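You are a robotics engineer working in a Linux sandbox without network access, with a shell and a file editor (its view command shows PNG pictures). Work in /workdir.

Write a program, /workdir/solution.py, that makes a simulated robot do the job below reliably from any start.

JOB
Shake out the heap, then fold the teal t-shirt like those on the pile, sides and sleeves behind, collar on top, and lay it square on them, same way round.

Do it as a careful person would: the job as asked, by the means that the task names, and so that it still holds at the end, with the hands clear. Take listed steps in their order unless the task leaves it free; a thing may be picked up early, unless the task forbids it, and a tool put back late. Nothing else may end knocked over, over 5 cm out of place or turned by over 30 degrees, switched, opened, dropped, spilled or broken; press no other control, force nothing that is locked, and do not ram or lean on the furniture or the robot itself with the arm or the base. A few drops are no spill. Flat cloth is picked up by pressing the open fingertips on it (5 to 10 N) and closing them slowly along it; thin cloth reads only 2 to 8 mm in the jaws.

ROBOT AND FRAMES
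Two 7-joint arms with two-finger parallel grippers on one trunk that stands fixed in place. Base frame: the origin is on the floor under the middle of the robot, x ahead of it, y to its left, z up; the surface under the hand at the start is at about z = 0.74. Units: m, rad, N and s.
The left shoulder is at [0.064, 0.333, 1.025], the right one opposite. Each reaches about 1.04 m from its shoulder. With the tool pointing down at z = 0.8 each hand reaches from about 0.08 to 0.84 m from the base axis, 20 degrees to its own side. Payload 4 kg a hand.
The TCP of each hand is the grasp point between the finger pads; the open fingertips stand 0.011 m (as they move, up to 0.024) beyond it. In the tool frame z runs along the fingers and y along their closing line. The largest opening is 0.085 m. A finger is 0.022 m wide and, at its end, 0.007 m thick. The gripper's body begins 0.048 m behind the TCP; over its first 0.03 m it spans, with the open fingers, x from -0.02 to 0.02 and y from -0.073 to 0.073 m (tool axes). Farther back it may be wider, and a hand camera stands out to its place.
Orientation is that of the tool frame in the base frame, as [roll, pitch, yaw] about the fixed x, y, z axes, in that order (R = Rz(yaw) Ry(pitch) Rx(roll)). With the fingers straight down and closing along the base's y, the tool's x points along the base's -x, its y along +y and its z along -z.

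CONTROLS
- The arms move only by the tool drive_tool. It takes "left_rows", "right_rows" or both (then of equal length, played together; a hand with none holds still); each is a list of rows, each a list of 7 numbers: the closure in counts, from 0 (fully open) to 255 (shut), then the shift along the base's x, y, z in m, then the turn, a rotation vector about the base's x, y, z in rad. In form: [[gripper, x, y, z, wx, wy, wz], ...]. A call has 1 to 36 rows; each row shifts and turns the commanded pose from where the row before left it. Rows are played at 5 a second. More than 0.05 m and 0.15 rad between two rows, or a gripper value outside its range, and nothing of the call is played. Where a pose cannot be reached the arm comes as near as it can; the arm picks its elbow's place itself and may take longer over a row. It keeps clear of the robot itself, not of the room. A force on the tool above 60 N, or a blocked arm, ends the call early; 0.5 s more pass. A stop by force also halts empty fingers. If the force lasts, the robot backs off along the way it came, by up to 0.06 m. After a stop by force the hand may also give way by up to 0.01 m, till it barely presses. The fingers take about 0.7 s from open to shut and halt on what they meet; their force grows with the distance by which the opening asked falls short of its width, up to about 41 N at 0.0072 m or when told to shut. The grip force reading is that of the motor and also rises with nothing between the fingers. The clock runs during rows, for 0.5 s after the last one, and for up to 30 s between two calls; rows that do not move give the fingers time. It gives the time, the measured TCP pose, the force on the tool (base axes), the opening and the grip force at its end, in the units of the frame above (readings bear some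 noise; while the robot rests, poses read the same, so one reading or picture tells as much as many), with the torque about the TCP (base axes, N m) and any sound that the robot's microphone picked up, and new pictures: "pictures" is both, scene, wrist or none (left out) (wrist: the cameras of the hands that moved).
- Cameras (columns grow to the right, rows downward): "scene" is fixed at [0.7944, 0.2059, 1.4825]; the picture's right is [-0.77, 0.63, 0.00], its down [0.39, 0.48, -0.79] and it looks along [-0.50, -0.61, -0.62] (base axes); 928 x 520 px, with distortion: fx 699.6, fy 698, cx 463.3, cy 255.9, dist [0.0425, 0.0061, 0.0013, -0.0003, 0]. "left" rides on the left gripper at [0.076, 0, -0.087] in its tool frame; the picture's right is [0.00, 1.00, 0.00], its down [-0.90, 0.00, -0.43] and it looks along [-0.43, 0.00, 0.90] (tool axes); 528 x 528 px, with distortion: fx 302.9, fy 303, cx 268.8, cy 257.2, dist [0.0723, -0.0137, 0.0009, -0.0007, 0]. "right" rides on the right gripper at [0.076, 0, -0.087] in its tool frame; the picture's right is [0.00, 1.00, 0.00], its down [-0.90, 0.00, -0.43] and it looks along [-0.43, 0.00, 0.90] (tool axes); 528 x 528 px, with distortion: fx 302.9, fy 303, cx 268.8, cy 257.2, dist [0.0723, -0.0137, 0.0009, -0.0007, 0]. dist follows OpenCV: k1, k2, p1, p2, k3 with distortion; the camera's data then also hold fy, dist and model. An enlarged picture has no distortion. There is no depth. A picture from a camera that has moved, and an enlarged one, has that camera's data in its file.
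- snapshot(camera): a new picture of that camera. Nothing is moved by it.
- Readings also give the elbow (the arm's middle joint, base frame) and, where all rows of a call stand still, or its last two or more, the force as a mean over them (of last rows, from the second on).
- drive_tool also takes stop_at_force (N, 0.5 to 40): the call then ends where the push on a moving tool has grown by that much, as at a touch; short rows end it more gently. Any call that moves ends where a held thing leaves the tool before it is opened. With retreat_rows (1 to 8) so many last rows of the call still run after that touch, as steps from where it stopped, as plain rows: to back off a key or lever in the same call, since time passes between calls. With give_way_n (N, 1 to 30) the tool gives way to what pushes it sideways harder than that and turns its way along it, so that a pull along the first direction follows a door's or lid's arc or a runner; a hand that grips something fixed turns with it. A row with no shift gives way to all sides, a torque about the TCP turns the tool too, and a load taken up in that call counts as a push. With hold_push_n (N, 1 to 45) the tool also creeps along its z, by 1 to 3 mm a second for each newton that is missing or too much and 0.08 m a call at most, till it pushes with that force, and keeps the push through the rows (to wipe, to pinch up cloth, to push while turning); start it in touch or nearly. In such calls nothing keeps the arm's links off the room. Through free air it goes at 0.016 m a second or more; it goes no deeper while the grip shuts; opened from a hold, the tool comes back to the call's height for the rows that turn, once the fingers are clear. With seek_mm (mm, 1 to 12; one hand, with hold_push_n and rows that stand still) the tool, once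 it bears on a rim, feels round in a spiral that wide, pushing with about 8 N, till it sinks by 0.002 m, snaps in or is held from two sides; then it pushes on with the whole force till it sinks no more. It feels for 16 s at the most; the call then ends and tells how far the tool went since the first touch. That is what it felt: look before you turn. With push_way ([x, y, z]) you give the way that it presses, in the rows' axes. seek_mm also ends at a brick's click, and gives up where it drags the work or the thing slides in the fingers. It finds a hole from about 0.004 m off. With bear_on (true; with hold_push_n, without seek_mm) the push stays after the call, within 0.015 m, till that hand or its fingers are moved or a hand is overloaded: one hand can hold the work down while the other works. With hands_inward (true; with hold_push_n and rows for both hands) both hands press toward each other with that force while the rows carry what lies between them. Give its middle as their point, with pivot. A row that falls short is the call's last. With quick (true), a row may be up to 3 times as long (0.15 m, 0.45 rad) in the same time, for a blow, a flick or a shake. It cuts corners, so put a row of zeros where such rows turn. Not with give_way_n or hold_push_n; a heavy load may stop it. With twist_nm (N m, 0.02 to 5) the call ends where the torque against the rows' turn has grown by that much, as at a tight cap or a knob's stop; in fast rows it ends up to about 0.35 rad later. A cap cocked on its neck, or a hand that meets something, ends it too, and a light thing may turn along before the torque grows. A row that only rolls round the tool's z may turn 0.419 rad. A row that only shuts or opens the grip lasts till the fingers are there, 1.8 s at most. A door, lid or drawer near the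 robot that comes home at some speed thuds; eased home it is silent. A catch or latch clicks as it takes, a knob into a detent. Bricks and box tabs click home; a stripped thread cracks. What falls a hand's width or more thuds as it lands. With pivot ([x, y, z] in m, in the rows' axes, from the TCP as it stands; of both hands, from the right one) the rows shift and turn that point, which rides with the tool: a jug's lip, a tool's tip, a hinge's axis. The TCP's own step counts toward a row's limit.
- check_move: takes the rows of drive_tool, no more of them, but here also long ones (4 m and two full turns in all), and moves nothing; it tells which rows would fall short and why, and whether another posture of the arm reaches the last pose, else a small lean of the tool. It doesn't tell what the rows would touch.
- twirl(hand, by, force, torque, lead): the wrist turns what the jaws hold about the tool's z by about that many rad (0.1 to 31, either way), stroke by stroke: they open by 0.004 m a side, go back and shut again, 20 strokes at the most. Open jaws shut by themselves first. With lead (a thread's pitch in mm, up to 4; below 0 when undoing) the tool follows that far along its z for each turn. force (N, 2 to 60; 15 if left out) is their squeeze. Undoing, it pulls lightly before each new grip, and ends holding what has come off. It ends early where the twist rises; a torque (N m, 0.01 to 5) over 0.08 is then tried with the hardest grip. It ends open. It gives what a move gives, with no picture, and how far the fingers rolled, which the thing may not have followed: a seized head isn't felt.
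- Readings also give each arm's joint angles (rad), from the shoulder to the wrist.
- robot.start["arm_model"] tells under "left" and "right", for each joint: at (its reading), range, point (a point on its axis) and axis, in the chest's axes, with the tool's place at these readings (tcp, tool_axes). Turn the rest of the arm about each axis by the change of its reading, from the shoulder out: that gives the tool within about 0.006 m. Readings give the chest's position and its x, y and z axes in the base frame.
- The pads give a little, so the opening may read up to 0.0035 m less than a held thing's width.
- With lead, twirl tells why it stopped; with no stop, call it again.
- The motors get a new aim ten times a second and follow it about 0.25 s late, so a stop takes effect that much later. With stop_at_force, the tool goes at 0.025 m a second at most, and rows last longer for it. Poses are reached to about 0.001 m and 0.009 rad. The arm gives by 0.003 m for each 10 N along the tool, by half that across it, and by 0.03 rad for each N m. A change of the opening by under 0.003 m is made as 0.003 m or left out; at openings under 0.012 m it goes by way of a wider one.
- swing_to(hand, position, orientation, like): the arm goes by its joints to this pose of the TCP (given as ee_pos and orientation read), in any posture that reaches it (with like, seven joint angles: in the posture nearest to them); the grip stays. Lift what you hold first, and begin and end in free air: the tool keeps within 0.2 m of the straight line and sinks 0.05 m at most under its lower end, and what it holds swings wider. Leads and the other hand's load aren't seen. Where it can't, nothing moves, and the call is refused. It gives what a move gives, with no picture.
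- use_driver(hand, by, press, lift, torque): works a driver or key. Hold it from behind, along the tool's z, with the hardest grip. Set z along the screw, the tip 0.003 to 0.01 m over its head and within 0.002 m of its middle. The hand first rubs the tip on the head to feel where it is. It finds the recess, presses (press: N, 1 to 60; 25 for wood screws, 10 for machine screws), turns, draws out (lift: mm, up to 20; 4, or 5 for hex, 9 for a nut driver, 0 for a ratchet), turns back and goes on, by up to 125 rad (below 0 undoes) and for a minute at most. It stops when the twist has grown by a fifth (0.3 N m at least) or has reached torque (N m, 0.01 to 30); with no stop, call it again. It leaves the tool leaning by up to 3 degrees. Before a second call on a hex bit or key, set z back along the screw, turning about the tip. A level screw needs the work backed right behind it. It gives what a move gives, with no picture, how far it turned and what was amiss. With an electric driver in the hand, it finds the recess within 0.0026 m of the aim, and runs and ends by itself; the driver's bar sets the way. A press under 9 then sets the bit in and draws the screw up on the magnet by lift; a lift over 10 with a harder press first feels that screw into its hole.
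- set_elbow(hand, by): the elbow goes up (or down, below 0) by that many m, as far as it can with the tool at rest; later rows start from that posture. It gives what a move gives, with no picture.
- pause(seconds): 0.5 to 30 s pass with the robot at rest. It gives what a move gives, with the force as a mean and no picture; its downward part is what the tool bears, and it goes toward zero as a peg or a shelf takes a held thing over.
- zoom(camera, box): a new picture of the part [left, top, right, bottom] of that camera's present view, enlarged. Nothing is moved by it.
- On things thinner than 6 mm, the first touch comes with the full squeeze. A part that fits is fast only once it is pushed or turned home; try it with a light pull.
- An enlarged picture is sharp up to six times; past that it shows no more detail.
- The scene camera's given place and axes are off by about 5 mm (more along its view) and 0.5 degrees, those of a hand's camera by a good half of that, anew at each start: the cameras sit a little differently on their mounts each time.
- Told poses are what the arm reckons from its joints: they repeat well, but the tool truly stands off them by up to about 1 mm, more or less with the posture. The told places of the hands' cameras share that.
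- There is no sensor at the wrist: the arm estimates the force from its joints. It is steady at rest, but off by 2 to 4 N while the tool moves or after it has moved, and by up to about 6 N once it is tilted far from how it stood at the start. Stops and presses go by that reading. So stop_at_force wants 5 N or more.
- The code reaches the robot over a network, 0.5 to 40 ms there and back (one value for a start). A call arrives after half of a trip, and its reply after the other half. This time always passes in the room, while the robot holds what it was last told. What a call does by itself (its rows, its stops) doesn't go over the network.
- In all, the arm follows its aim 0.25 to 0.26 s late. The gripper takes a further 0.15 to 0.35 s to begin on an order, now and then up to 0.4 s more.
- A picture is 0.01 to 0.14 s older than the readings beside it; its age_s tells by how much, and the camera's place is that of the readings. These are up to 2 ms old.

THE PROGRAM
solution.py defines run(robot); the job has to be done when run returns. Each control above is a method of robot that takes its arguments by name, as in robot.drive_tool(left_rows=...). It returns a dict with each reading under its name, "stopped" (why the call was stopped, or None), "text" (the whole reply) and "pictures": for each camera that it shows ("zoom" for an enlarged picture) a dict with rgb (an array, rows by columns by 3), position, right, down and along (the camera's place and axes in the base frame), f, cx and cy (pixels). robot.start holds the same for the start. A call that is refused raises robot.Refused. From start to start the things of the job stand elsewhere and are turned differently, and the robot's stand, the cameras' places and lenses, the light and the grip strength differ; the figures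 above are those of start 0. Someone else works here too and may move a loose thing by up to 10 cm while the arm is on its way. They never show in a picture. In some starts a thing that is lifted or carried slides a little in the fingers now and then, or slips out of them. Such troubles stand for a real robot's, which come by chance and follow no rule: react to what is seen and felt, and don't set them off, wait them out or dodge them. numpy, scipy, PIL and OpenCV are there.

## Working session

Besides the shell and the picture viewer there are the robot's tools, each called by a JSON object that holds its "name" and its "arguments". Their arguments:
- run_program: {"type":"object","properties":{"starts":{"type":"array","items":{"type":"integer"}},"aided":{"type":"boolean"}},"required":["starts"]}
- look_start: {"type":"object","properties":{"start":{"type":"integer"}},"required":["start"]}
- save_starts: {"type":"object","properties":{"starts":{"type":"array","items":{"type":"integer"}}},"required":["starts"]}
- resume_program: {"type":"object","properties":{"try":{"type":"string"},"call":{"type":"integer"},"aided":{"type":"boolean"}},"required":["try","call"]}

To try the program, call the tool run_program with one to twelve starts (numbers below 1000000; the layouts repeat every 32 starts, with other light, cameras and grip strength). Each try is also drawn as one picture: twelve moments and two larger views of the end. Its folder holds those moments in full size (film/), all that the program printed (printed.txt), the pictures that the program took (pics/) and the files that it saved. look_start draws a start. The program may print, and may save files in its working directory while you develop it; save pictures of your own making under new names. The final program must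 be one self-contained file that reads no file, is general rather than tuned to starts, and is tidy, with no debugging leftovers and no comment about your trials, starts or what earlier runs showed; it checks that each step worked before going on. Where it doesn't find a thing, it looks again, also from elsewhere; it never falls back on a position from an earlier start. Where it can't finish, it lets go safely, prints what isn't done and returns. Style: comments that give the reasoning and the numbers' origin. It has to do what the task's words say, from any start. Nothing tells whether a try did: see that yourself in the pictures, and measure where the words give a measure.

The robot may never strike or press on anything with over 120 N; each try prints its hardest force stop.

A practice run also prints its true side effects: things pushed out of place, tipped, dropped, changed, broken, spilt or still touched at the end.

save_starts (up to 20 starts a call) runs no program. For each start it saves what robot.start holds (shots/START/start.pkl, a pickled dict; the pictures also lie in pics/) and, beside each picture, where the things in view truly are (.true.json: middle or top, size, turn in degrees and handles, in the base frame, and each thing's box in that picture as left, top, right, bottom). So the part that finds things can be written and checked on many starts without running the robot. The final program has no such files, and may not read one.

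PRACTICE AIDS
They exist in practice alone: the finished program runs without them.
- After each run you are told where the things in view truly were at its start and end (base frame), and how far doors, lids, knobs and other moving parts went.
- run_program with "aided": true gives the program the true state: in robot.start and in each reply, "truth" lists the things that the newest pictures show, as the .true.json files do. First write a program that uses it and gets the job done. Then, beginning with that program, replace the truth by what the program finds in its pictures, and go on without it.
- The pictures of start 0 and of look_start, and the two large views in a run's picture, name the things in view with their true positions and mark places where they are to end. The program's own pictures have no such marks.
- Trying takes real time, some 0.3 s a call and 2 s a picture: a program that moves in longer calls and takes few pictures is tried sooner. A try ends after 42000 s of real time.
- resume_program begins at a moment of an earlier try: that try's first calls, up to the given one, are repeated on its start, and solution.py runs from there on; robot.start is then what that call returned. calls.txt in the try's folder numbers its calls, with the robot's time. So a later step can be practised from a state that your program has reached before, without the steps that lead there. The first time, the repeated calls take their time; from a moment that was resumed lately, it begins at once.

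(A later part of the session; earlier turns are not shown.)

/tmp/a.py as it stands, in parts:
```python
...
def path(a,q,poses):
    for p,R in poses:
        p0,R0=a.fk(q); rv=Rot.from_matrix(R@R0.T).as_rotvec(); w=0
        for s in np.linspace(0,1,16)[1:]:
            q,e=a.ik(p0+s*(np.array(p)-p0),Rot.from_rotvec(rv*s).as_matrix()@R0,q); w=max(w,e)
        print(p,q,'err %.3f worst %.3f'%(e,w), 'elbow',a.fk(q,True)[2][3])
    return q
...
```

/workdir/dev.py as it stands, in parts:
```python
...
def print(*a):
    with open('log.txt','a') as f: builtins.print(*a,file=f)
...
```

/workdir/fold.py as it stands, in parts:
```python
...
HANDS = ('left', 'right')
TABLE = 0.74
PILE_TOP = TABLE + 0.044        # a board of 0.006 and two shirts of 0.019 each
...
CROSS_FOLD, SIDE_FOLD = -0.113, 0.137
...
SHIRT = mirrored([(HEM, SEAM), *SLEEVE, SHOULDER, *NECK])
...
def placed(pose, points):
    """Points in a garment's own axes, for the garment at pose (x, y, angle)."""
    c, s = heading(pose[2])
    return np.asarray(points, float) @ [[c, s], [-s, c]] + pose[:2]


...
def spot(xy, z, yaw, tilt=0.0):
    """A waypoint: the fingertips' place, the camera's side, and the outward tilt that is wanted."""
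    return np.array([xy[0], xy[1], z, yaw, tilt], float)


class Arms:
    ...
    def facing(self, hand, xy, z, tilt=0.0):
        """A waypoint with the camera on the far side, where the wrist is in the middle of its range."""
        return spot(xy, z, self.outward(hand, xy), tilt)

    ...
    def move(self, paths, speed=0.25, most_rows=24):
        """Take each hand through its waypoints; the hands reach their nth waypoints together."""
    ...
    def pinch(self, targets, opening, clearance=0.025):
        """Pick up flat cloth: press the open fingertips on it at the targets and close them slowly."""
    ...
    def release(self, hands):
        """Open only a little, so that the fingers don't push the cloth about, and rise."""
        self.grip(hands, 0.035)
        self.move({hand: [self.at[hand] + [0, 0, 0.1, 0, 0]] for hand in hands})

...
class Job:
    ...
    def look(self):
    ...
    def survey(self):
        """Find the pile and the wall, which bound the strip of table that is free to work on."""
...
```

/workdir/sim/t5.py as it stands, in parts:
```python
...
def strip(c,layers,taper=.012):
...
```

```bash
cd /workdir; cat dev.py | head -120; ls . sim tools runs
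```

```text
"""development helpers for experiments"""
import numpy as np, time, pickle, os
from scipy.spatial.transform import Rotation as Rot
BASE={'left':np.array([0.06,0.33]),'right':np.array([0.06,-0.33])}
OTHER={'left':'right','right':'left'}
import builtins
def print(*a):
    with open('log.txt','a') as f: builtins.print(*a,file=f)
def tool(z,x):
    z=np.array(z,float);z/=np.linalg.norm(z);x=np.array(x,float);x-=z*(x@z);x/=np.linalg.norm(x)
    return Rot.from_matrix(np.stack([x,np.cross(z,x),z],1))
def lean(az,tilt,roll=0):
    a,t=np.radians(az),np.radians(tilt); d=np.array([np.cos(a),np.sin(a),0]); U=np.array([0,0,1.])
    return tool(d*np.sin(t)-U*np.cos(t),d*np.cos(t)+U*np.sin(t))*Rot.from_euler('z',roll,degrees=True)
def azim(h,p): return np.degrees(np.arctan2(p[1]-BASE[h][1],p[0]-BASE[h][0]))
def radial(h,p,tilt,roll=0,daz=0): return lean(azim(h,p)+daz,tilt,roll)
def out(h,p):
    a=np.radians(azim(h,p)); return np.array([np.cos(a),np.sin(a),0])
class Bot:
    def __init__(s,robot):
        s.r=robot; s.st=dict(robot.start); s.t0=time.time(); s.g={h:(0 if s.st[h+'_width']>0.03 else 255) for h in BASE}; s.n=0; s.T=None; s.log=[]
        s.truth(s.st)
    def truth(s,r):
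        for t in r.get('truth',[]):
            if t['name']=='teal t-shirt': s.T=t; return t
    def pose(s,h): return np.array(s.st[h+'_ee_pos']), Rot.from_euler('xyz',s.st[h+'_orientation'])
    def call(s,name,**k):
        r=getattr(s.r,name)(**k); s.st.update(r); s.n+=1
        s.log.append((name,k,{a:b for a,b in r.items() if a!='pictures'})); pickle.dump(s.log,open('log.pkl','wb'))
        print(f"#{s.n} {name} t={s.st['time']} wall={time.time()-s.t0:.0f} stop={r.get('stopped')}")
        if name not in('snapshot','zoom'):
            for h in BASE:
                print('   ',h,s.st[h+'_ee_pos'],'w',s.st[h+'_width'],'F',s.st[h+'_contact_force'],'q',np.round(s.st[h+'_joint angles'],2).tolist())
            for l in r['text'].split('\n'):
                if (':' not in l or l.split(':')[0] not in r) and 'allow a turn' not in l: print('    >',l[:200])
        t=s.truth(r)
        if t: print('    T',t['own_corners'],t['neck'],t['lies_open'],t['top_z'])
        if r.get('stopped') and 'as much as was asked' not in r['stopped']: raise SystemError(r['stopped'][:120])
        return r
    def rows(s,h,way,step,rstep):
        """way: list of (pos, R, grip or None, min rows) -> per leg lists of poses"""
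        p0,R0=s.pose(h); legs=[]
        for w in way:
            p,R=np.array(w[0],float) if w[0] is not None else p0,w[1] if w[1] is not None else R0
            rv=(R*R0.inv()).as_rotvec() if w[1] is not None else np.zeros(3)
            n=max(int(np.ceil(np.linalg.norm(p-p0)/step-1e-9)),int(np.ceil(np.linalg.norm(rv)/rstep-1e-9)),w[3] if len(w)>3 else 1)
            legs.append([p-p0,rv,w[2] if len(w)>2 else None,n]); p0,R0=p,R
        return legs
    def go(s,pics='none',step=0.049,rstep=0.148,kw={},**t):
        L={h:s.rows(h,w if isinstance(w,list) else [w],step,rstep) for h,w in t.items()}
        m=max(len(l) for l in L.values())
        for l in L.values(): l+=[[np.zeros(3),np.zeros(3),None,1]]*(m-len(l))
        rows={h+'_rows':[] for h in L}
        for i in range(m):
            n=max(l[i][3] for l in L.values())
            for h,l in L.items():
                d,rv,g,_=l[i]
                if isinstance(g,tuple): gs=np.linspace(s.g[h],g[0],n+1)[1:]; s.g[h]=g[0]
                else:
                    if g is not None: s.g[h]=g
                    gs=[s.g[h]]*n
                rows[h+'_rows']+=[[float(x),*map(float,d/n),*map(float,rv/n)] for x in gs]
        N=len(next(iter(rows.values())))
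        if step>0.05: kw=dict(kw,quick=True)
        for i in range(0,N,36):
            r=s.call('drive_tool',pictures=pics if i+36>=N else 'none',**{k:v[i:i+36] for k,v in rows.items()},**kw)
        return r
    def swing(s,h,p,R,like=None):
        k={} if like is None else {'like':like}
        return s.call('swing_to',hand=h,position=list(map(float,p)),orientation=R.as_euler('xyz').tolist(),**k)
    def snap(s,c): return s.call('snapshot',camera=c)['pictures'][c]
def W(h,p,tilt,g=None,n=1,roll=0,daz=0): return (np.array(p,float),radial(h,p,tilt,roll,daz),g,n)
.:
__pycache__
dev.py
exp1.py
fold.py
pics
runs
shots
sim
solution.py
start0
tools
v

runs:
002_start1
004_start0
005_start0
006_start27
006_start28
006_start29
006_start30
007_start11
007_start19
007_start20
007_start24
007_start27
007_start28
007_start29
007_start3
007_start30
007_start31
007_start4
007_start7
008_start11
008_start19
008_start20
008_start24
008_start27
008_start28
008_start29
008_start3
008_start30
008_start31
008_start7

sim:
cloth.py
fake.py
heap.py
heap1_0.npy
heap1_1.npy
heap1_2.npy
heap1_3.npy
heap1_4.npy
heap1_5.npy
heap2_0.npy
heap2_1.npy
jit.py
render.py
t0.py
t1.py
t2.py
t3.py
t4.py
t5.py
t6.py
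t7.py
t8.py
t9.py
tryit.py
world.py

tools:
geo.py
kin.py
sheet.py
sheet0.py
short.sh
vt.py
```

```bash
cd /workdir; cat sim/tryit.py; cat sim/fake.py; cat solution.py | head -60
```

```text
# usage: tryit.py [key=value ...] starts...
import sys; sys.path.insert(0,'/workdir')
from fake import *
import fold, traceback, io, contextlib, time
from multiprocessing import Pool
O=dict(c=.024,layers=1,slip=0,seed=0,init='loose',steps=5,size=200,per=7); O.update({k:(v if k=='init' else eval(v)) for k,v in(a.split('=') for a in sys.argv[1:] if '=' in a)})
def held(w): return ' '.join(f"{n[0]}{w.c.U[H.held].mean(0).round(2)}±{w.c.U[H.held].std(0).max():.2f}" for n,H in w.H.items() if len(H.held))
def job(n):
    out=f'/tmp/fake{n}'; os.makedirs(out,exist_ok=True); open(out+'/warn.txt','w'); L=O['layers']
    f=Fake(n,True,out,O['seed'],O['slip'],c=O['c'],layers=L,h=.0115 if L==1 else .013); w=f.w; rng=np.random.default_rng(n+O['seed'])
    if O['init']=='heap': f.begin(np.load(f'/workdir/sim/heap{L}_{(n+O["seed"])%(6 if L==1 else 2)}.npy')@rz(rng.uniform(0,6)).T+[f.heap[0],max(f.heap[1],w.wall+.2),0])
    elif O['init']=='loose': w.place(.6,w.wall+.36,rng.uniform(-.2,.2),rng.choice([-1,1])); w.c.X[:,1]=np.maximum(w.c.X[:,1],w.wall+.003); w.go(1.); f.begin()
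    else: w.place(max(.3,w.pile[0]-.14)+.21,max(w.wall,w.pile[1]-.7)+.34,-np.pi/2,1 if O['init']=='up' else -1); w.go(1.); f.begin()
    buf=open(out+'/log.txt','w+',1); fold.MOST_STEPS=O['steps']
    class J(fold.Job): pass
    def wrap(name,kind):
        def g(self,*a,**k):
            n0=f.n
            try: return getattr(fold.Job,name)(self,*a,**k)
            finally: print(f'  {name} calls {n0+1}-{f.n} t={w.t:.0f} cpu={time.process_time():.0f} {held(w)}'); w.shot(kind,f'{n} {name}')
        setattr(J,name,g)
    for name,kind in dict(grasp_heap='side',take_hem='side',take_sleeve='side',spread='top',take_shoulder='top',fold_across='top',fold_onto_pile='top').items(): wrap(name,kind)
    if O['init']=='loose':
        def grasp(self):
            J.grasp_heap=fold.Job.grasp_heap; self.arms.pinch({'right':self.arms.facing('right',w.at(rng.uniform(-.08,.08),.48)[:2],.74)},.06)
        J.grasp_heap=grasp
    f.filming=len(sys.argv)>1 and O.get('film',0)
    with contextlib.redirect_stdout(buf):
        try: J(f).run()
        except Exception: traceback.print_exc(file=buf)
    X=(w.c.X[:,:3]-[*w.pile[:2],.783])@rz(w.pile[2]); w.shot('top',str(n))
    print(f'== {n} W{w.wall:.2f} pile {w.pile.round(2)} t={w.t:.0f} box',X.min(0).round(3),X.max(0).round(3)); buf.seek(0); print(buf.read()+'\n'.join(f.warn),flush=True)
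    pickle.dump(w.film,open(out+'/film.pkl','wb')); return w.film
if __name__=='__main__':
    with Pool(2) as p: R=p.map(job,[int(a) for a in sys.argv[1:] if '=' not in a],1)
    z=O['size']; sheet([cv2.resize(i,(z,z),interpolation=cv2.INTER_AREA) for r in R for i in r+[0*r[0]]*(-len(r)%O['per'])],per=O['per'])
from world import *
from kin import Arm
class Refused(Exception): pass
WALL=[-0.6,-0.703,-0.54,-0.537,-0.585,-0.6,-0.545,-0.535,-0.597,-0.5,-0.497,-0.49,-0.535,-0.497,-0.6,-0.587,-0.502,-0.492,-0.6,-0.49,-0.495,-0.603,-0.593,-0.49,-0.5,-0.487,-0.54,-0.5,-0.54,-0.5,-0.492,-0.482]
NEAR=[.22,.19,.245,.19,.20,.22,.21,.24,.20,.20,.29,.19,.24,.235,.21,.20,.24,.22,.19,.22,.27,.19,.20,.2,.25,.2,.25,.2,.22,.265,.2,.2]
def seg(a,b,r):
    n=max(2,int(np.linalg.norm(b-a)/.025)); return np.c_[np.linspace(a,b,n),np.full(n,r)]
def spheres(A,q,w):
    p,R,P,_=A.fk(q,True); t=lambda *v:p+R@v
    L={'upper':seg(P[1],P[3],.05),'fore':seg(P[3],P[5],.045),'wrist':seg(P[5],t(0,0,-.1),.043),
       'cam':np.array([[*t(.082,0,-.1),.03],[*t(.058,.03,-.155),.02],[*t(.058,-.03,-.155),.02]]),
       'hand':np.array([[*t(0,g*(.031+w*.26),-.063),.02] for g in(-1,1)]),'tip':np.array([[*t(0,g*(w/2+.003),tipz(w)-.008-k),.008] for g in(-1,1) for k in(0,.025)])}
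    L['base']=seg(P[1]*[1,1,0]+[0,0,.76],P[1],.05); return L
class Fake:
    Refused=Refused
    def __init__(s,n,cloth=True,out='.',seed=0,slip=0,state=None,**k):
        st=pickle.load(open(f'/workdir/shots/{n%32}/start.pkl','rb')); s.rng=np.random.default_rng(seed+n); s.out=out; s.cloth=cloth; s.slip=slip
        T=[t for c in('left','right','scene') for t in json.load(open(f'/workdir/shots/{n%32}/pics/000_{c}.true.json'))['things']]
        f=[t for t in T if t['name'].startswith('folded') and t['centre'][2]>.77]; pile=(*f[0]['centre'][:2],np.radians(f[0]['yaw']+90)) if f else(NEAR[n%32]+.23,WALL[n%32]+.76,.05)
        s.w=w=World(WALL[n%32],NEAR[n%32],pile,**k); s.A={h:Arm(st,h) for h in w.H}; s.q={h:np.array(state[h+'_joint angles']) if state else s.A[h].at.copy() for h in w.H}; s.n=0; s.warn=[]; s.k=0
        s.cam={}; s.cmd={}; s.F={h:0. for h in w.H}; s.lag={}; s.gq={h:[] for h in w.H}
        for h,H in w.H.items():
            H.p,H.R=s.A[h].fk(s.q[h]); s.cmd[h]=(H.p.copy(),H.R.copy()); s.lag[h]=[s.cmd[h]]*2; c=st['pictures'][h]; p0,R0=s.A[h].fk(s.A[h].at)
            s.cam[h]=(dict(c,rgb=None),R0.T@(c['position']-p0),{a:R0.T@c[a] for a in('right','down','along')},s.rng.normal(0,.0017,3),Rot.from_rotvec(s.rng.normal(0,.003,3)).as_matrix())
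        s.scene=dict(st['pictures']['scene'],rgb=None); w.arms=s.arm_boxes; s.heap=[t for t in T if t['name']=='teal t-shirt'][0]['centre']
        s.st0=st
    def begin(s,X=None):
        if X is not None: c=s.w.c; c.X[:,:3]=X; c.Ve[:]=0; c.m=-1
        s.start=dict(s.reply(['left','right','scene']),arm_model=s.st0['arm_model']); return s
    def arm_boxes(s):
        L=[]
        for h,A in s.A.items():
            p,R,P,_=A.fk(s.q[h],True)
            for a,b in((P[1]*[1,1,0]+[0,0,.74],P[1]),(P[1],P[3]),(P[3],P[5]),(P[5],p-.145*R[:,2])):
                z=(b-a)/np.linalg.norm(b-a); x=np.cross(z,[.1,.9,.2]); x/=np.linalg.norm(x); L.append(((a+b)/2,np.stack([x,np.cross(z,x),z],1),[.035,.035,np.linalg.norm(b-a)/2],(235,235,235)))
        return L
    def picture(s,n):
        if n=='scene': c=dict(s.scene); c['rgb']=render.draw(c,928,520,s.w,s.w.boxes())
        else:
            c,p,ax,dp,dR=s.cam[n]; H=s.w.H[n]; c=dict(c,position=H.p+H.R@p,**{a:H.R@v for a,v in ax.items()})
            c['rgb']=render.draw(dict(c,position=H.p+H.R@(p+dp),**{a:H.R@dR@v for a,v in ax.items()}),528,528,s.w,s.w.boxes())
        return c
    def reply(s,pics=(),stop=None):
        r={'time':round(s.w.t,1),'text':'','stopped':stop,'chest position':[0,0,1.0247],'chest axes':np.eye(3).tolist(),'pictures':{n:s.picture(n) for n in pics}}
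        for h,H in s.w.H.items():
            r.update({h+'_ee_pos':H.p.round(4).tolist(),h+'_orientation':Rot.from_matrix(H.R).as_euler('xyz').tolist(),h+'_joint angles':s.q[h].round(3).tolist(),
                      h+'_width':(H.read if H.shut else round(H.w,4)),h+'_contact_force':[0,0,round(s.F[h],1)],h+'_elbow':s.A[h].fk(s.q[h],True)[2][3].tolist()})
        if getattr(s,'aided',0): r['truth']=[dict(name='teal t-shirt',own_corners=[s.w.at(*p).round(3).tolist() for p in((-.23,0),(.23,0),(.347,.47),(-.347,.47))],neck=s.w.at(0,.606).round(3).tolist(),lies_open=0,top_z=0,centre=s.w.c.X[:,:3].mean(0).tolist())]
        return r
    def note(s,t):
        t=f'call {s.n}: {t}'
        if not any(x.split('=')[0]==t.split('=')[0] for x in s.warn): s.warn.append(t); open(s.out+'/warn.txt','a').write(t+'\n')
    def check(s):
        w=s.w; S={h:spheres(s.A[h],s.q[h],w.H[h].w) for h in s.A}
        for h,L in S.items():
            if s.q[h][1]<0.03 and s.n>3: s.note(f'{h} q2 ={s.q[h][1]:.2f}')
            for k,b in L.items():
                if k=='base': continue
                sup=np.array([w.support(x) for x in b])
                for nm,d,lim in(('wall',b[:,1]-w.wall,.012),('back',w.back-b[:,0],.012),('table',b[:,2]-sup+(k=='tip'),.003),('pole',np.hypot(b[:,0]-.05,b[:,1])-.025,.02)):
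                    if (d-b[:,3]).min()<lim: s.note(f'{h} {k} {nm} ={(d-b[:,3]).min():.3f}')
        for k,a in S['left'].items():
            for j,b in S['right'].items():
                d=(np.linalg.norm(a[:,None,:3]-b[:,:3],axis=2)-a[:,3:]-b[:,3]).min()
                if d<.025: s.note(f'left {k} right {j} ={d:.3f}')
    def solve(s,h,p,R):
        q,e=s.A[h].ik(p,R,s.q[h]); dq=abs(q-s.q[h]).max(); s.q[h]=q
        if dq>.45: s.note(f'{h} joint step ={dq:.2f}')
        if e>.002: s.note(f'{h} unreachable ={e:.3f} at {p.round(2)}'); return s.A[h].fk(q)
        return p,R
    def run(s,T,to,limit=60,push=None):
        w=s.w; N=max(1,round(T/.01)); A=dict(s.cmd); rv={h:Rot.from_matrix(t[1]@A[h][1].T).as_rotvec() for h,t in to.items()}
        for k in range(1,N+1):
            P={}
            for h,H in w.H.items():
                if h in to: s.cmd[h]=(A[h][0]+(to[h][0]-A[h][0])*k/N,Rot.from_rotvec(rv[h]*k/N).as_matrix()@A[h][1] if abs(rv[h]).max()>1e-9 else A[h][1])
                x=s.cmd[h]
                for j in(0,1): y=s.lag[h][j]; x=s.lag[h][j]=(y[0]+(x[0]-y[0])*.12,y[1]+(x[1]-y[1])*.12)
                u,_,v=np.linalg.svd(x[1]); p,R=x[0].copy(),u@v; tips=[p+R@[0,g*H.w/2,tipz(H.w)] for g in(-1,1)]
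                pen=max(w.support(t)+.002-t[2]+.011*abs(R[2,0]) for t in tips); s.F[h]=max(pen,0)*3300; p[2]+=max(pen,0); P[h]=(p,R)
                if push and h in push[0] and (H.aim>=H.w or s.F[h]>push[1]):
                    d=np.array([0,0,np.clip((s.F[h]-push[1])*.002,-.016,.03)*.01]); A[h]=(A[h][0]+d,A[h][1]); s.cmd[h]=(s.cmd[h][0]+d,s.cmd[h][1]); s.lag[h]=[(a+d,b) for a,b in s.lag[h]]; s.crept[h]=s.crept[h]+d
                    if h in to: to[h]=(to[h][0]+d,to[h][1])
                while s.gq[h] and s.gq[h][0][0]<=w.t: H.aim=s.gq[h].pop(0)[1]
            if s.cloth: w.tick(P)
            else:
                w.t+=.01
                for h,H in w.H.items(): H.p,H.R=P[h]; H.w+=np.clip(H.aim-H.w,-.001,.001); H.shut=H.w<.001; H.read=.0048
            if limit<20 and len(to)==2 and all(len(H.held) for H in w.H.values()):
                a,b=(H.held for H in w.H.values()); X=w.c.X[:,:3]; U=w.c.U
                if (np.linalg.norm(X[a][:,None]-X[b],axis=2)/np.linalg.norm(U[a][:,None]-U[b],axis=2).clip(.05)).max()>1.025: s.F['left']=99
            if max(s.F.values())>limit:
                for h,H in w.H.items(): s.cmd[h]=(H.p-[0,0,min(s.F[h],4)/3300],H.R); s.lag[h]=[s.cmd[h]]*2
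                return True
    def done(s,pics,stop=None):
        if s.cloth and getattr(s,'filming',0): s.w.shot('side' if max(H.p[2]*(len(H.held)>0) for H in s.w.H.values())>1.0 else 'top',f'#{s.n}')
        return s.reply(pics,stop)
    def drive_tool(s,left_rows=None,right_rows=None,pictures='none',quick=False,stop_at_force=None,hold_push_n=None,push_way=None):
        s.n+=1; rows={h:np.array(r,float) for h,r in(('left',left_rows),('right',right_rows)) if r is not None}; m=3 if quick else 1; n=len(next(iter(rows.values()))); stop=None; w=s.w
        for r in rows.values():
            if len(r)!=n or not 1<=n<=36 or np.linalg.norm(r[:,1:4],axis=1).max()>.05*m or np.linalg.norm(r[:,4:],axis=1).max()>.42*m or r[:,0].min()<0 or r[:,0].max()>255 or not np.isfinite(r).all(): raise ValueError('bad rows')
        push=hold_push_n and(list(rows),hold_push_n); aim={h:s.cmd[h] for h in rows}; s.crept={h:np.zeros(3) for h in rows}; t0=w.t; had={h:len(H.held) for h,H in w.H.items()}
        for i in range(n):
            to={}; T=.2
            for h,r in rows.items():
                aim[h]=(aim[h][0]+r[i,1:4],Rot.from_rotvec(r[i,4:]).as_matrix()@aim[h][1]); to[h]=s.solve(h,aim[h][0]+s.crept[h],aim[h][1]); g=.085*(1-r[i,0]/255); H=w.H[h]
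                last=s.gq[h][-1][1] if s.gq[h] else H.aim
                if abs(g-last)>1e-4:
                    s.gq[h].append((w.t+.25,g))
                    if not any(x[i,1:].any() for x in rows.values()): T=max(T,.45+abs(g-H.w)/.1)
                if stop_at_force: T=max(T,np.linalg.norm(r[i,1:4])/.025)
            s.check()
            if s.run(T,to,stop_at_force or 60,push):
                stop='the force on the tool changed by as much as was asked' if stop_at_force else 'the force on the tool passed its limit at 60 N'
                if not stop_at_force: s.note('60 N stop')
                break
            for h,H in w.H.items():
                if len(H.held) and H.p[2]>.85 and s.rng.random()<s.slip: H.held=H.held[:0]; H.read=0.; stop=f'stopped in row {i} ({h} hand): the held thing left the tool'; s.note('slip')
            if stop: break
        s.run(.5,{},push=push)
        for h in rows: s.q[h]=s.A[h].ik(*s.cmd[h],s.q[h])[0]
        if w.t-t0>7 and any(had.values()): s.note(f'long call ={w.t-t0:.1f}')
        return s.done({'none':[],'scene':['scene'],'wrist':list(rows),'both':list(rows)+['scene']}[pictures],stop)
    def swing_to(s,hand,position,orientation,like=None):
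        s.n+=1; q0=s.q[hand]; q,e=s.A[hand].ik(np.array(position),Rot.from_euler('xyz',orientation).as_matrix(),q0 if like is None else like,200)
        if e>.003: s.note('swing refused'); raise Refused('no posture')
        for k in range(1,13): s.q[hand]=q0+(q-q0)*k/12; s.check(); s.run(.2,{hand:s.A[hand].fk(s.q[hand])})
        s.run(.5,{}); return s.done([])
    def pause(s,seconds): s.n+=1; s.run(seconds,{}); return s.done([])
    def snapshot(s,camera): s.n+=1; return s.reply([camera])
if __name__=='__main__':
    for run,n in(('008_start11',11),('008_start24',24),('007_start20',20)):
        f=Fake(n,False,'/tmp'); L=pickle.load(open(f'/workdir/runs/{run}/log.pkl','rb'))
        for i,(name,k,r) in enumerate(L):
            k=dict(k); k.pop('pictures',0); getattr(f,name)(**k)
            print(i+1,*[f"{np.round(r[h+'_joint angles'],2)[[0,1,2,4]]} {f.q[h][[0,1,2,4]].round(2)} |" for h in f.q],r['time'])
            for h in f.q: f.q[h]=np.array(r[h+'_joint angles']); f.cmd[h]=f.A[h].fk(f.q[h]); f.lag[h]=[f.cmd[h]]*2
        print(*f.warn,sep='\n')
import sys,os; sys.path.insert(0,'/workdir')
from dev import *
SG={'left':1,'right':-1}
def high(h,z=1.7): return W(h,[0.6,0.2*SG[h],z],90)
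def at(h,r,z,tilt,az=44,**k):
    a=-np.radians(az)*SG[h]; return W(h,[*(BASE[h]+r*np.array([np.cos(a),np.sin(a)])),z],tilt,**k)
def G(g): return (None,None,g,1)
def need(b,h):
    if b.st[h+'_width']<0.0003: raise SystemError('empty '+h)
def take(b,h,f):
    z=f()[2]
    if z<0.8: raise SystemError('low target')
    b.go(**{h:at(h,0.57,max(z,0.9),90,32)},pics='both')
    b.go(**{h:at(h,0.57,max(z,0.9),90,50)},pics='both')
    p=f()+[0,0,0.015]; u=out(h,p); p[2]=max(p[2],0.86)
    b.go(**{h:[W(h,p-0.13*u,90),W(h,p+0.005*u,90)]},pics='both')
    b.go(**{h:G(255)},pics='both'); need(b,h)
def swap(b,new):
    old=OTHER[new]
    b.go(**{new:[W(new,[0.62,0.0,1.2],90),W(new,[0.62,0.15*SG[new],1.4],90),high(new,1.55),high(new)],
            old:[W(old,[0.62,0.27*SG[old],1.55],90),W(old,[0.62,0.25*SG[old],1.42],65),W(old,[0.6,0.3*SG[old],1.35],55,0),at(old,0.57,1.25,90,25)]},pics='both'); need(b,new)
def lay(b,y0,d,mode):
    both=lambda x,z,t,g=None,n=1:{h:W(h,[x,y0+SG[h]*d/2,z],t,g,n) for h in SG}
    seq=lambda *a:{h:[x[h] for x in a] for h in SG}
    b.go(**both(0.56,1.52,70),pics='both')
    b.go(**seq(both(0.56,1.40,70),both(0.56,1.52,70),both(0.56,1.40,70),both(0.56,1.52,70),both(0.56,1.52,70,None,2)),step=0.149,rstep=0.44,pics='both')
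    if mode==0:
        b.go(**seq(both(0.5,1.5,65),both(0.8,1.35,65),both(0.72,1.05,45)),step=0.149,rstep=0.44,pics='both')
        b.go(**seq(both(0.45,0.86,15),both(0.3,0.80,0),both(0.28,0.79,0)),pics='both'); x=0.28; t=0
    if mode==1:
        b.go(**seq(both(0.76,1.46,70),both(0.76,1.2,55)),pics='both')
        b.go(**seq(both(0.5,0.9,20),both(0.3,0.80,0),both(0.28,0.79,0)),pics='both'); x=0.28; t=0
    if mode==2:
        b.go(**seq(both(0.42,1.45,55),both(0.4,1.2,25)),pics='both')
        b.go(**seq(both(0.65,0.9,25),both(0.85,0.80,45),both(0.87,0.79,45)),pics='both'); x=0.87; t=45
    b.go(**seq({h:G(0) for h in SG},both(x-t*0.002,0.95,t),both(0.55,1.33,27)),pics='both')
    b.go(**both(0.45,1.25,10),pics='both')
def pinch(b,h,p,to):
    c=np.array(b.T['centre']); p=np.array(p); u=(c-p)*[1,1,0]; u/=np.linalg.norm(u); top=p[2]; p=p+0.03*u; p[2]=top+0.03
    r=np.linalg.norm(p[:2]-BASE[h]); t=0 if r<0.68 else 25
    if r>0.85 or p[1]<-0.41 or p[0]<0.27: return
    b.go(**{h:W(h,p+[0,0,0.1],t)},pics='both')
    b.go(**{h:W(h,p,t)})
    b.go(**{h:W(h,p-[0,0,0.04],t)},kw=dict(stop_at_force=6),pics='wrist')
    b.g[h]=255
    b.call('drive_tool',**{h+'_rows':[[255,0,0,0,0,0,0]]},hold_push_n=7,pictures='both')
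    b.go(**{h:W(h,p+0.09*u+[0,0,0.06],t)},pics='both')
    b.go(**{h:W(h,p+to*u,t)},pics='both')
    b.go(**{h:[G(0),W(h,p+to*u+[0,0,0.1],t),W(h,[0.55,p[1],1.2],20)]},pics='both')
def run(robot):
    try: work(robot)
    except SystemError as e: builtins.print(e)
def work(robot):
    b=Bot(robot); s=int(os.getcwd().split('start')[-1])
    b.call('drive_tool',**{h+'_rows':[[0,0,0,0,0,0,np.pi/8]]*8 for h in SG})
    b.swing('left',*at('left',0.57,1.25,60,15)[:2],[0,0.3,0,1.2,0,1.2,0])
    b.swing('right',[0.58,-0.3,1.1],lean(0,15),[0,0.3,0,1.2,0,1.2,0])
    c=np.array(b.T['centre']); n=np.array(b.T['neck']); p=c+0.65*(n-c); p[2]=0.84
    b.go(right=[W('right',p+[0,0,0.1],0),W('right',p,0)])
    b.go(right=[G(255),W('right',[0.6,-0.2,1.2],25),high('right')],pics='both'); need(b,'right')
```

```bash
cd /workdir; cp solution.py exp2.py; cat > logbot.py <<'EOF'
"""development only: a robot proxy that logs every call and adds scene pictures"""
import numpy as np, time, pickle, os, builtins, traceback, sys
class Abort(BaseException): pass
def log(*a):
    with open('log.txt','a') as f: builtins.print(*a,file=f)
class Logged:
    def __init__(s,robot,wall_limit=9000,scene=True):
        s.r=robot; s.start=robot.start; s.Refused=robot.Refused; s.n=0; s.t0=time.time(); s.L=[]; s.limit=wall_limit; s.scene=scene; s.T=None
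    def __getattr__(s,name):
        def call(**k):
            if time.time()-s.t0>s.limit: raise Abort('wall time')
            where='<'.join(f.name for f in traceback.extract_stack()[::-1] if f.filename.endswith(('fold.py','solution.py')) and f.name not in('call','drive','run','<listcomp>','<dictcomp>'))
            if name=='drive_tool' and s.scene: k.setdefault('pictures','scene')
            s.n+=1; t=time.time()
            try: r=getattr(s.r,name)(**k)
            except s.Refused as e: log(f'#{s.n} {name} {where} REFUSED {e}'); s.L.append((name,k,None,where)); raise
            s.L.append((name,k,{a:b for a,b in r.items() if a!='pictures'},where)); pickle.dump(s.L,open('log.pkl','wb'))
            n=len(k.get('left_rows',k.get('right_rows',[])))
            log(f"#{s.n} {name}[{n}] {where} t={r.get('time')} wall={time.time()-s.t0:.0f}(+{time.time()-t:.0f}) stop={r.get('stopped')}")
            if name not in('snapshot','zoom'):
                for h in('left','right'):
                    if name=='drive_tool' and h+'_rows' not in k and r[h+'_width']>0.02: continue
                    log('   ',h[0],r[h+'_ee_pos'],'w',r[h+'_width'],'F',r[h+'_contact_force'],'q',np.round(r[h+'_joint angles'],2).tolist())
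                for l in r['text'].split('\n'):
                    if (':' not in l or l.split(':')[0] not in r) and 'allow a turn' not in l and l.strip() and 'picture' not in l: log('    >',l[:240])
            for t in r.get('truth',[]):
                if t['name']=='teal t-shirt': s.T=t; log('    T',t.get('own_corners'),t.get('neck'),t.get('lies_open'),t.get('top_z'))
            return r
        return call
def start_number(): return int(os.getcwd().split('start')[-1].split('_')[0])
EOF
cat > solution.py <<'EOF'
import sys; sys.path.insert(0,'/workdir')
import numpy as np, traceback
import fold, logbot
from fold import *
from logbot import log
fold.print=log
def run(robot):
    R=logbot.Logged(robot,1500); J=Job(R); A=J.arms; n=logbot.start_number()
    try:
        J.survey(); log('pile',J.pile.round(3),'wall',J.wall,'right',J.right,'near',J.near)
        J.look(); log('pile',J.pile.round(3))
        y=J.pile[1]-0.25
        try: A.pinch({'left':spot((J.near+.03,y),TABLE,0),'right':A.facing('right',(0.80,y),TABLE)},[.03,.05,.085][n%3])
        except Setback as e: log('setback',e)
        A.move({h:[A.at[h]+[0,0,.25,0,0]] for h in HANDS})
        pose=np.array([J.near+.12+.113*.866,J.right+.46-.056,-30.])
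        holds={'left':CROSS_FOLD+.02,'right':CROSS_FOLD+.22}
        def follow(frames): A.move({h:[spot(placed(f,(x,y)),z,f[2]) for f,y,z in frames] for h,x in holds.items()})
        hang=SIDE_FOLD+SHIRT[:,1].max(); top=PILE_TOP+.012; pile=J.pile; between=(pose+pile)/2+[.05,0,0]
        follow([(pose,-SIDE_FOLD,TABLE+.2)])
        follow([(pose+[.05,0,0],-.02,TABLE+.33),(between,-.07,top+hang+.03),(pile,-.07,top+hang+.03)])
        follow([(pile,-.07,top+hang),(pile,.04,top+.37),(pile,SIDE_FOLD,top+2*SIDE_FOLD)])
        follow([(pile,.05,top+.21),(pile,-SIDE_FOLD+.03,top+.05),(pile,-SIDE_FOLD,top+.015)])
        A.release(HANDS); J.look(); log('pile',J.pile.round(3))
    except (Exception,logbot.Abort): log(traceback.format_exc()); print('failed')
EOF
```

```text
(no output)
```

{"name": "run_program", "arguments": {"starts": [0,1,2,5,9,10,12,16,19,23,29,31], "aided": true}}

```text
start 0: the program ran to its end; ended at 48 s after 21 calls; force stops 0; side effects: none; picture: runs/009_start0/film.png
truly, at the start (base frame, m): teal t-shirt middle [0.63, -0.384, 0.786], its own corners (two of the hem, then the upper outer ends) [[0.527, -0.354, 0.742], [0.561, -0.368, 0.741], [0.539, -0.436, 0.77], [0.537, -0.422, 0.744]], the middle of its top edge [0.69, -0.398, 0.819], 13% lying open; folded teal t-shirt middle [0.44, 0.113, 0.775], turned -101.0 degrees; folded teal t-shirt middle [0.454, 0.104, 0.755], turned -103.0 degrees; stock board middle [0.448, 0.108, 0.743], turned -102.0 degrees
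truly, at the end (base frame, m): teal t-shirt middle [0.63, -0.384, 0.786], its own corners (two of the hem, then the upper outer ends) [[0.527, -0.354, 0.742], [0.561, -0.368, 0.741], [0.539, -0.436, 0.77], [0.537, -0.422, 0.744]], the middle of its top edge [0.69, -0.398, 0.819], 13% lying open

start 1: the program ran to its end; ended at 34 s after 19 calls; force stops 0; side effects: none; picture: runs/009_start1/film.png
truly, at the start (base frame, m): teal t-shirt middle [0.611, -0.505, 0.786], its own corners (two of the hem, then the upper outer ends) [[0.504, -0.505, 0.742], [0.541, -0.509, 0.741], [0.539, -0.58, 0.77], [0.533, -0.567, 0.744]], the middle of its top edge [0.674, -0.501, 0.818], 13% lying open; folded teal t-shirt middle [0.444, 0.057, 0.775], turned -89.0 degrees; folded teal t-shirt middle [0.462, 0.05, 0.755], turned -92.0 degrees; stock board middle [0.452, 0.053, 0.743], turned -90.0 degrees
truly, at the end (base frame, m): teal t-shirt middle [0.611, -0.505, 0.786], its own corners (two of the hem, then the upper outer ends) [[0.504, -0.505, 0.742], [0.541, -0.509, 0.741], [0.539, -0.58, 0.77], [0.533, -0.567, 0.744]], the middle of its top edge [0.674, -0.501, 0.818], 13% lying open; folded teal t-shirt middle [0.444, 0.057, 0.775], turned -89.0 degrees; folded teal t-shirt middle [0.462, 0.05, 0.755], turned -92.0 degrees; stock board middle [0.452, 0.053, 0.743], turned -90.0 degrees
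failed

start 2: the program ran to its end; ended at 26 s after 12 calls; force stops 0; side effects: none; picture: runs/009_start2/film.png
truly, at the start (base frame, m): teal t-shirt middle [0.628, -0.351, 0.786], its own corners (two of the hem, then the upper outer ends) [[0.546, -0.282, 0.742], [0.572, -0.308, 0.741], [0.524, -0.361, 0.77], [0.529, -0.348, 0.744]], the middle of its top edge [0.678, -0.389, 0.819], 12% lying open; folded teal t-shirt middle [0.487, 0.161, 0.775], turned -79.0 degrees; folded teal t-shirt middle [0.503, 0.164, 0.755], turned -81.0 degrees; stock board middle [0.496, 0.159, 0.743], turned -80.0 degrees
truly, at the end (base frame, m): teal t-shirt middle [0.628, -0.351, 0.786], its own corners (two of the hem, then the upper outer ends) [[0.546, -0.282, 0.742], [0.572, -0.308, 0.741], [0.524, -0.361, 0.77], [0.529, -0.348, 0.744]], the middle of its top edge [0.678, -0.389, 0.819], 12% lying open; folded teal t-shirt middle [0.487, 0.161, 0.775], turned -79.0 degrees; folded teal t-shirt middle [0.503, 0.164, 0.755], turned -81.0 degrees; stock board middle [0.496, 0.159, 0.743], turned -80.0 degrees
failed

start 5: the program ran to its end; ended at 25 s after 12 calls; force stops 0; side effects: none; picture: runs/009_start5/film.png
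truly, at the start (base frame, m): teal t-shirt middle [0.639, -0.448, 0.786], its own corners (two of the hem, then the upper outer ends) [[0.542, -0.402, 0.742], [0.573, -0.421, 0.741], [0.54, -0.484, 0.77], [0.541, -0.47, 0.744]], the middle of its top edge [0.696, -0.473, 0.819], 13% lying open; folded teal t-shirt middle [0.473, 0.203, 0.775], turned -89.0 degrees; folded teal t-shirt middle [0.491, 0.196, 0.755], turned -92.0 degrees; stock board middle [0.481, 0.198, 0.743], turned -90.0 degrees
truly, at the end (base frame, m): teal t-shirt middle [0.639, -0.448, 0.786], its own corners (two of the hem, then the upper outer ends) [[0.542, -0.402, 0.742], [0.573, -0.421, 0.741], [0.54, -0.484, 0.77], [0.541, -0.47, 0.744]], the middle of its top edge [0.696, -0.473, 0.819], 13% lying open; folded teal t-shirt middle [0.473, 0.203, 0.775], turned -89.0 degrees; folded teal t-shirt middle [0.491, 0.196, 0.755], turned -92.0 degrees; stock board middle [0.481, 0.198, 0.743], turned -90.0 degrees
failed

start 9: the program ran to its end; ended at 46 s after 21 calls; force stops 0; side effects: none; picture: runs/009_start9/film.png
truly, at the start (base frame, m): teal t-shirt middle [0.582, -0.271, 0.786], its own corners (two of the hem, then the upper outer ends) [[0.476, -0.255, 0.742], [0.511, -0.264, 0.741], [0.499, -0.334, 0.77], [0.495, -0.32, 0.744]], the middle of its top edge [0.644, -0.277, 0.819], 12% lying open
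truly, at the end (base frame, m): teal t-shirt middle [0.582, -0.271, 0.786], its own corners (two of the hem, then the upper outer ends) [[0.476, -0.255, 0.742], [0.511, -0.264, 0.741], [0.499, -0.334, 0.77], [0.495, -0.32, 0.744]], the middle of its top edge [0.644, -0.277, 0.819], 12% lying open

start 10: the program ran to its end; ended at 35 s after 12 calls; force stops 0; side effects: none; picture: runs/009_start10/film.png
truly, at the start (base frame, m): teal t-shirt middle [0.691, -0.271, 0.786], its own corners (two of the hem, then the upper outer ends) [[0.609, -0.2, 0.742], [0.634, -0.227, 0.741], [0.586, -0.279, 0.77], [0.591, -0.266, 0.744]], the middle of its top edge [0.74, -0.309, 0.819], 12% lying open
truly, at the end (base frame, m): teal t-shirt middle [0.691, -0.271, 0.786], its own corners (two of the hem, then the upper outer ends) [[0.609, -0.2, 0.742], [0.634, -0.227, 0.741], [0.586, -0.279, 0.77], [0.591, -0.266, 0.744]], the middle of its top edge [0.74, -0.309, 0.819], 12% lying open; folded teal t-shirt middle [0.544, 0.301, 0.775], turned -92.0 degrees; folded teal t-shirt middle [0.561, 0.291, 0.755], turned -94.0 degrees; stock board middle [0.552, 0.297, 0.743], turned -93.0 degrees
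failed

start 12: the program ran to its end; ended at 46 s after 21 calls; force stops 0; side effects: none; picture: runs/009_start12/film.png
truly, at the start (base frame, m): teal t-shirt middle [0.658, -0.351, 0.786], its own corners (two of the hem, then the upper outer ends) [[0.551, -0.337, 0.742], [0.587, -0.346, 0.741], [0.576, -0.416, 0.77], [0.572, -0.402, 0.744]], the middle of its top edge [0.72, -0.356, 0.818], 12% lying open; folded teal t-shirt middle [0.475, 0.158, 0.775], turned -95.0 degrees; folded teal t-shirt middle [0.491, 0.144, 0.755], turned -98.0 degrees; stock board middle [0.483, 0.153, 0.743], turned -96.0 degrees
truly, at the end (base frame, m): teal t-shirt middle [0.658, -0.351, 0.786], its own corners (two of the hem, then the upper outer ends) [[0.551, -0.337, 0.742], [0.587, -0.346, 0.741], [0.576, -0.416, 0.77], [0.572, -0.402, 0.744]], the middle of its top edge [0.72, -0.356, 0.818], 12% lying open

start 16: the program ran to its end; ended at 45 s after 21 calls; force stops 0; side effects: none; picture: runs/009_start16/film.png
truly, at the start (base frame, m): teal t-shirt middle [0.654, -0.273, 0.786], its own corners (two of the hem, then the upper outer ends) [[0.565, -0.213, 0.742], [0.593, -0.237, 0.741], [0.551, -0.294, 0.77], [0.554, -0.281, 0.744]], the middle of its top edge [0.707, -0.306, 0.818], 12% lying open; folded teal t-shirt middle [0.495, 0.184, 0.775], turned -97.0 degrees; folded teal t-shirt middle [0.51, 0.171, 0.755], turned -100.0 degrees; stock board middle [0.502, 0.179, 0.743], turned -98.0 degrees
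truly, at the end (base frame, m): teal t-shirt middle [0.654, -0.273, 0.786], its own corners (two of the hem, then the upper outer ends) [[0.565, -0.213, 0.742], [0.593, -0.237, 0.741], [0.551, -0.294, 0.77], [0.554, -0.281, 0.744]], the middle of its top edge [0.707, -0.306, 0.818], 12% lying open

start 19: the program ran to its end; ended at 28 s after 12 calls; force stops 0; side effects: none; picture: runs/009_start19/film.png
truly, at the start (base frame, m): teal t-shirt middle [0.559, -0.269, 0.786], its own corners (two of the hem, then the upper outer ends) [[0.452, -0.255, 0.742], [0.488, -0.264, 0.741], [0.477, -0.334, 0.77], [0.473, -0.321, 0.744]], the middle of its top edge [0.621, -0.274, 0.818], 12% lying open; folded teal t-shirt middle [0.445, 0.224, 0.775], turned -96.0 degrees; folded teal t-shirt middle [0.46, 0.21, 0.755], turned -99.0 degrees; stock board middle [0.452, 0.219, 0.743], turned -98.0 degrees
truly, at the end (base frame, m): teal t-shirt middle [0.559, -0.269, 0.786], its own corners (two of the hem, then the upper outer ends) [[0.452, -0.255, 0.742], [0.488, -0.264, 0.741], [0.477, -0.334, 0.77], [0.473, -0.321, 0.744]], the middle of its top edge [0.621, -0.274, 0.818], 12% lying open; folded teal t-shirt middle [0.445, 0.224, 0.775], turned -96.0 degrees; folded teal t-shirt middle [0.46, 0.21, 0.755], turned -99.0 degrees; stock board middle [0.452, 0.219, 0.743], turned -98.0 degrees
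failed

start 23: the program ran to its end; ended at 27 s after 12 calls; force stops 0; side effects: none; picture: runs/009_start23/film.png
truly, at the start (base frame, m): teal t-shirt middle [0.583, -0.34, 0.786], its own corners (two of the hem, then the upper outer ends) [[0.478, -0.32, 0.742], [0.513, -0.331, 0.741], [0.498, -0.4, 0.77], [0.495, -0.386, 0.744]], the middle of its top edge [0.645, -0.348, 0.818], 12% lying open
truly, at the end (base frame, m): teal t-shirt middle [0.583, -0.34, 0.786], its own corners (two of the hem, then the upper outer ends) [[0.478, -0.32, 0.742], [0.513, -0.331, 0.741], [0.498, -0.4, 0.77], [0.495, -0.386, 0.744]], the middle of its top edge [0.645, -0.348, 0.818], 12% lying open; folded teal t-shirt middle [0.431, 0.267, 0.775], turned -86.0 degrees; folded teal t-shirt middle [0.447, 0.263, 0.755], turned -89.0 degrees; stock board middle [0.439, 0.263, 0.743], turned -88.0 degrees
failed

start 29: the program ran to its end; ended at 22 s after 12 calls; force stops 0; side effects: none; picture: runs/009_start29/film.png
truly, at the start (base frame, m): teal t-shirt middle [0.636, -0.277, 0.786], its own corners (two of the hem, then the upper outer ends) [[0.529, -0.275, 0.742], [0.566, -0.28, 0.741], [0.562, -0.351, 0.77], [0.557, -0.337, 0.744]], the middle of its top edge [0.699, -0.276, 0.818], 13% lying open; folded teal t-shirt middle [0.495, 0.226, 0.775], turned -89.0 degrees; folded teal t-shirt middle [0.513, 0.22, 0.755], turned -92.0 degrees; stock board middle [0.503, 0.222, 0.743], turned -90.0 degrees
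truly, at the end (base frame, m): teal t-shirt middle [0.636, -0.277, 0.786], its own corners (two of the hem, then the upper outer ends) [[0.529, -0.275, 0.742], [0.566, -0.28, 0.741], [0.562, -0.351, 0.77], [0.557, -0.337, 0.744]], the middle of its top edge [0.699, -0.276, 0.818], 13% lying open; folded teal t-shirt middle [0.495, 0.226, 0.775], turned -89.0 degrees; folded teal t-shirt middle [0.513, 0.22, 0.755], turned -92.0 degrees; stock board middle [0.503, 0.222, 0.743], turned -90.0 degrees
failed

start 31: the program ran to its end; ended at 27 s after 12 calls; force stops 0; side effects: none; picture: runs/009_start31/film.png
truly, at the start (base frame, m): teal t-shirt middle [0.569, -0.274, 0.786], its own corners (two of the hem, then the upper outer ends) [[0.469, -0.236, 0.742], [0.501, -0.253, 0.741], [0.474, -0.318, 0.77], [0.474, -0.304, 0.744]], the middle of its top edge [0.629, -0.293, 0.818], 12% lying open; folded teal t-shirt middle [0.435, 0.303, 0.775], turned -96.0 degrees; folded teal t-shirt middle [0.45, 0.289, 0.755], turned -98.0 degrees; stock board middle [0.442, 0.298, 0.743], turned -97.0 degrees
truly, at the end (base frame, m): teal t-shirt middle [0.569, -0.274, 0.786], its own corners (two of the hem, then the upper outer ends) [[0.469, -0.236, 0.742], [0.501, -0.253, 0.741], [0.474, -0.318, 0.77], [0.474, -0.304, 0.744]], the middle of its top edge [0.629, -0.293, 0.818], 12% lying open; folded teal t-shirt middle [0.435, 0.303, 0.775], turned -96.0 degrees; folded teal t-shirt middle [0.45, 0.289, 0.755], turned -98.0 degrees; stock board middle [0.442, 0.298, 0.743], turned -97.0 degrees
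failed
```

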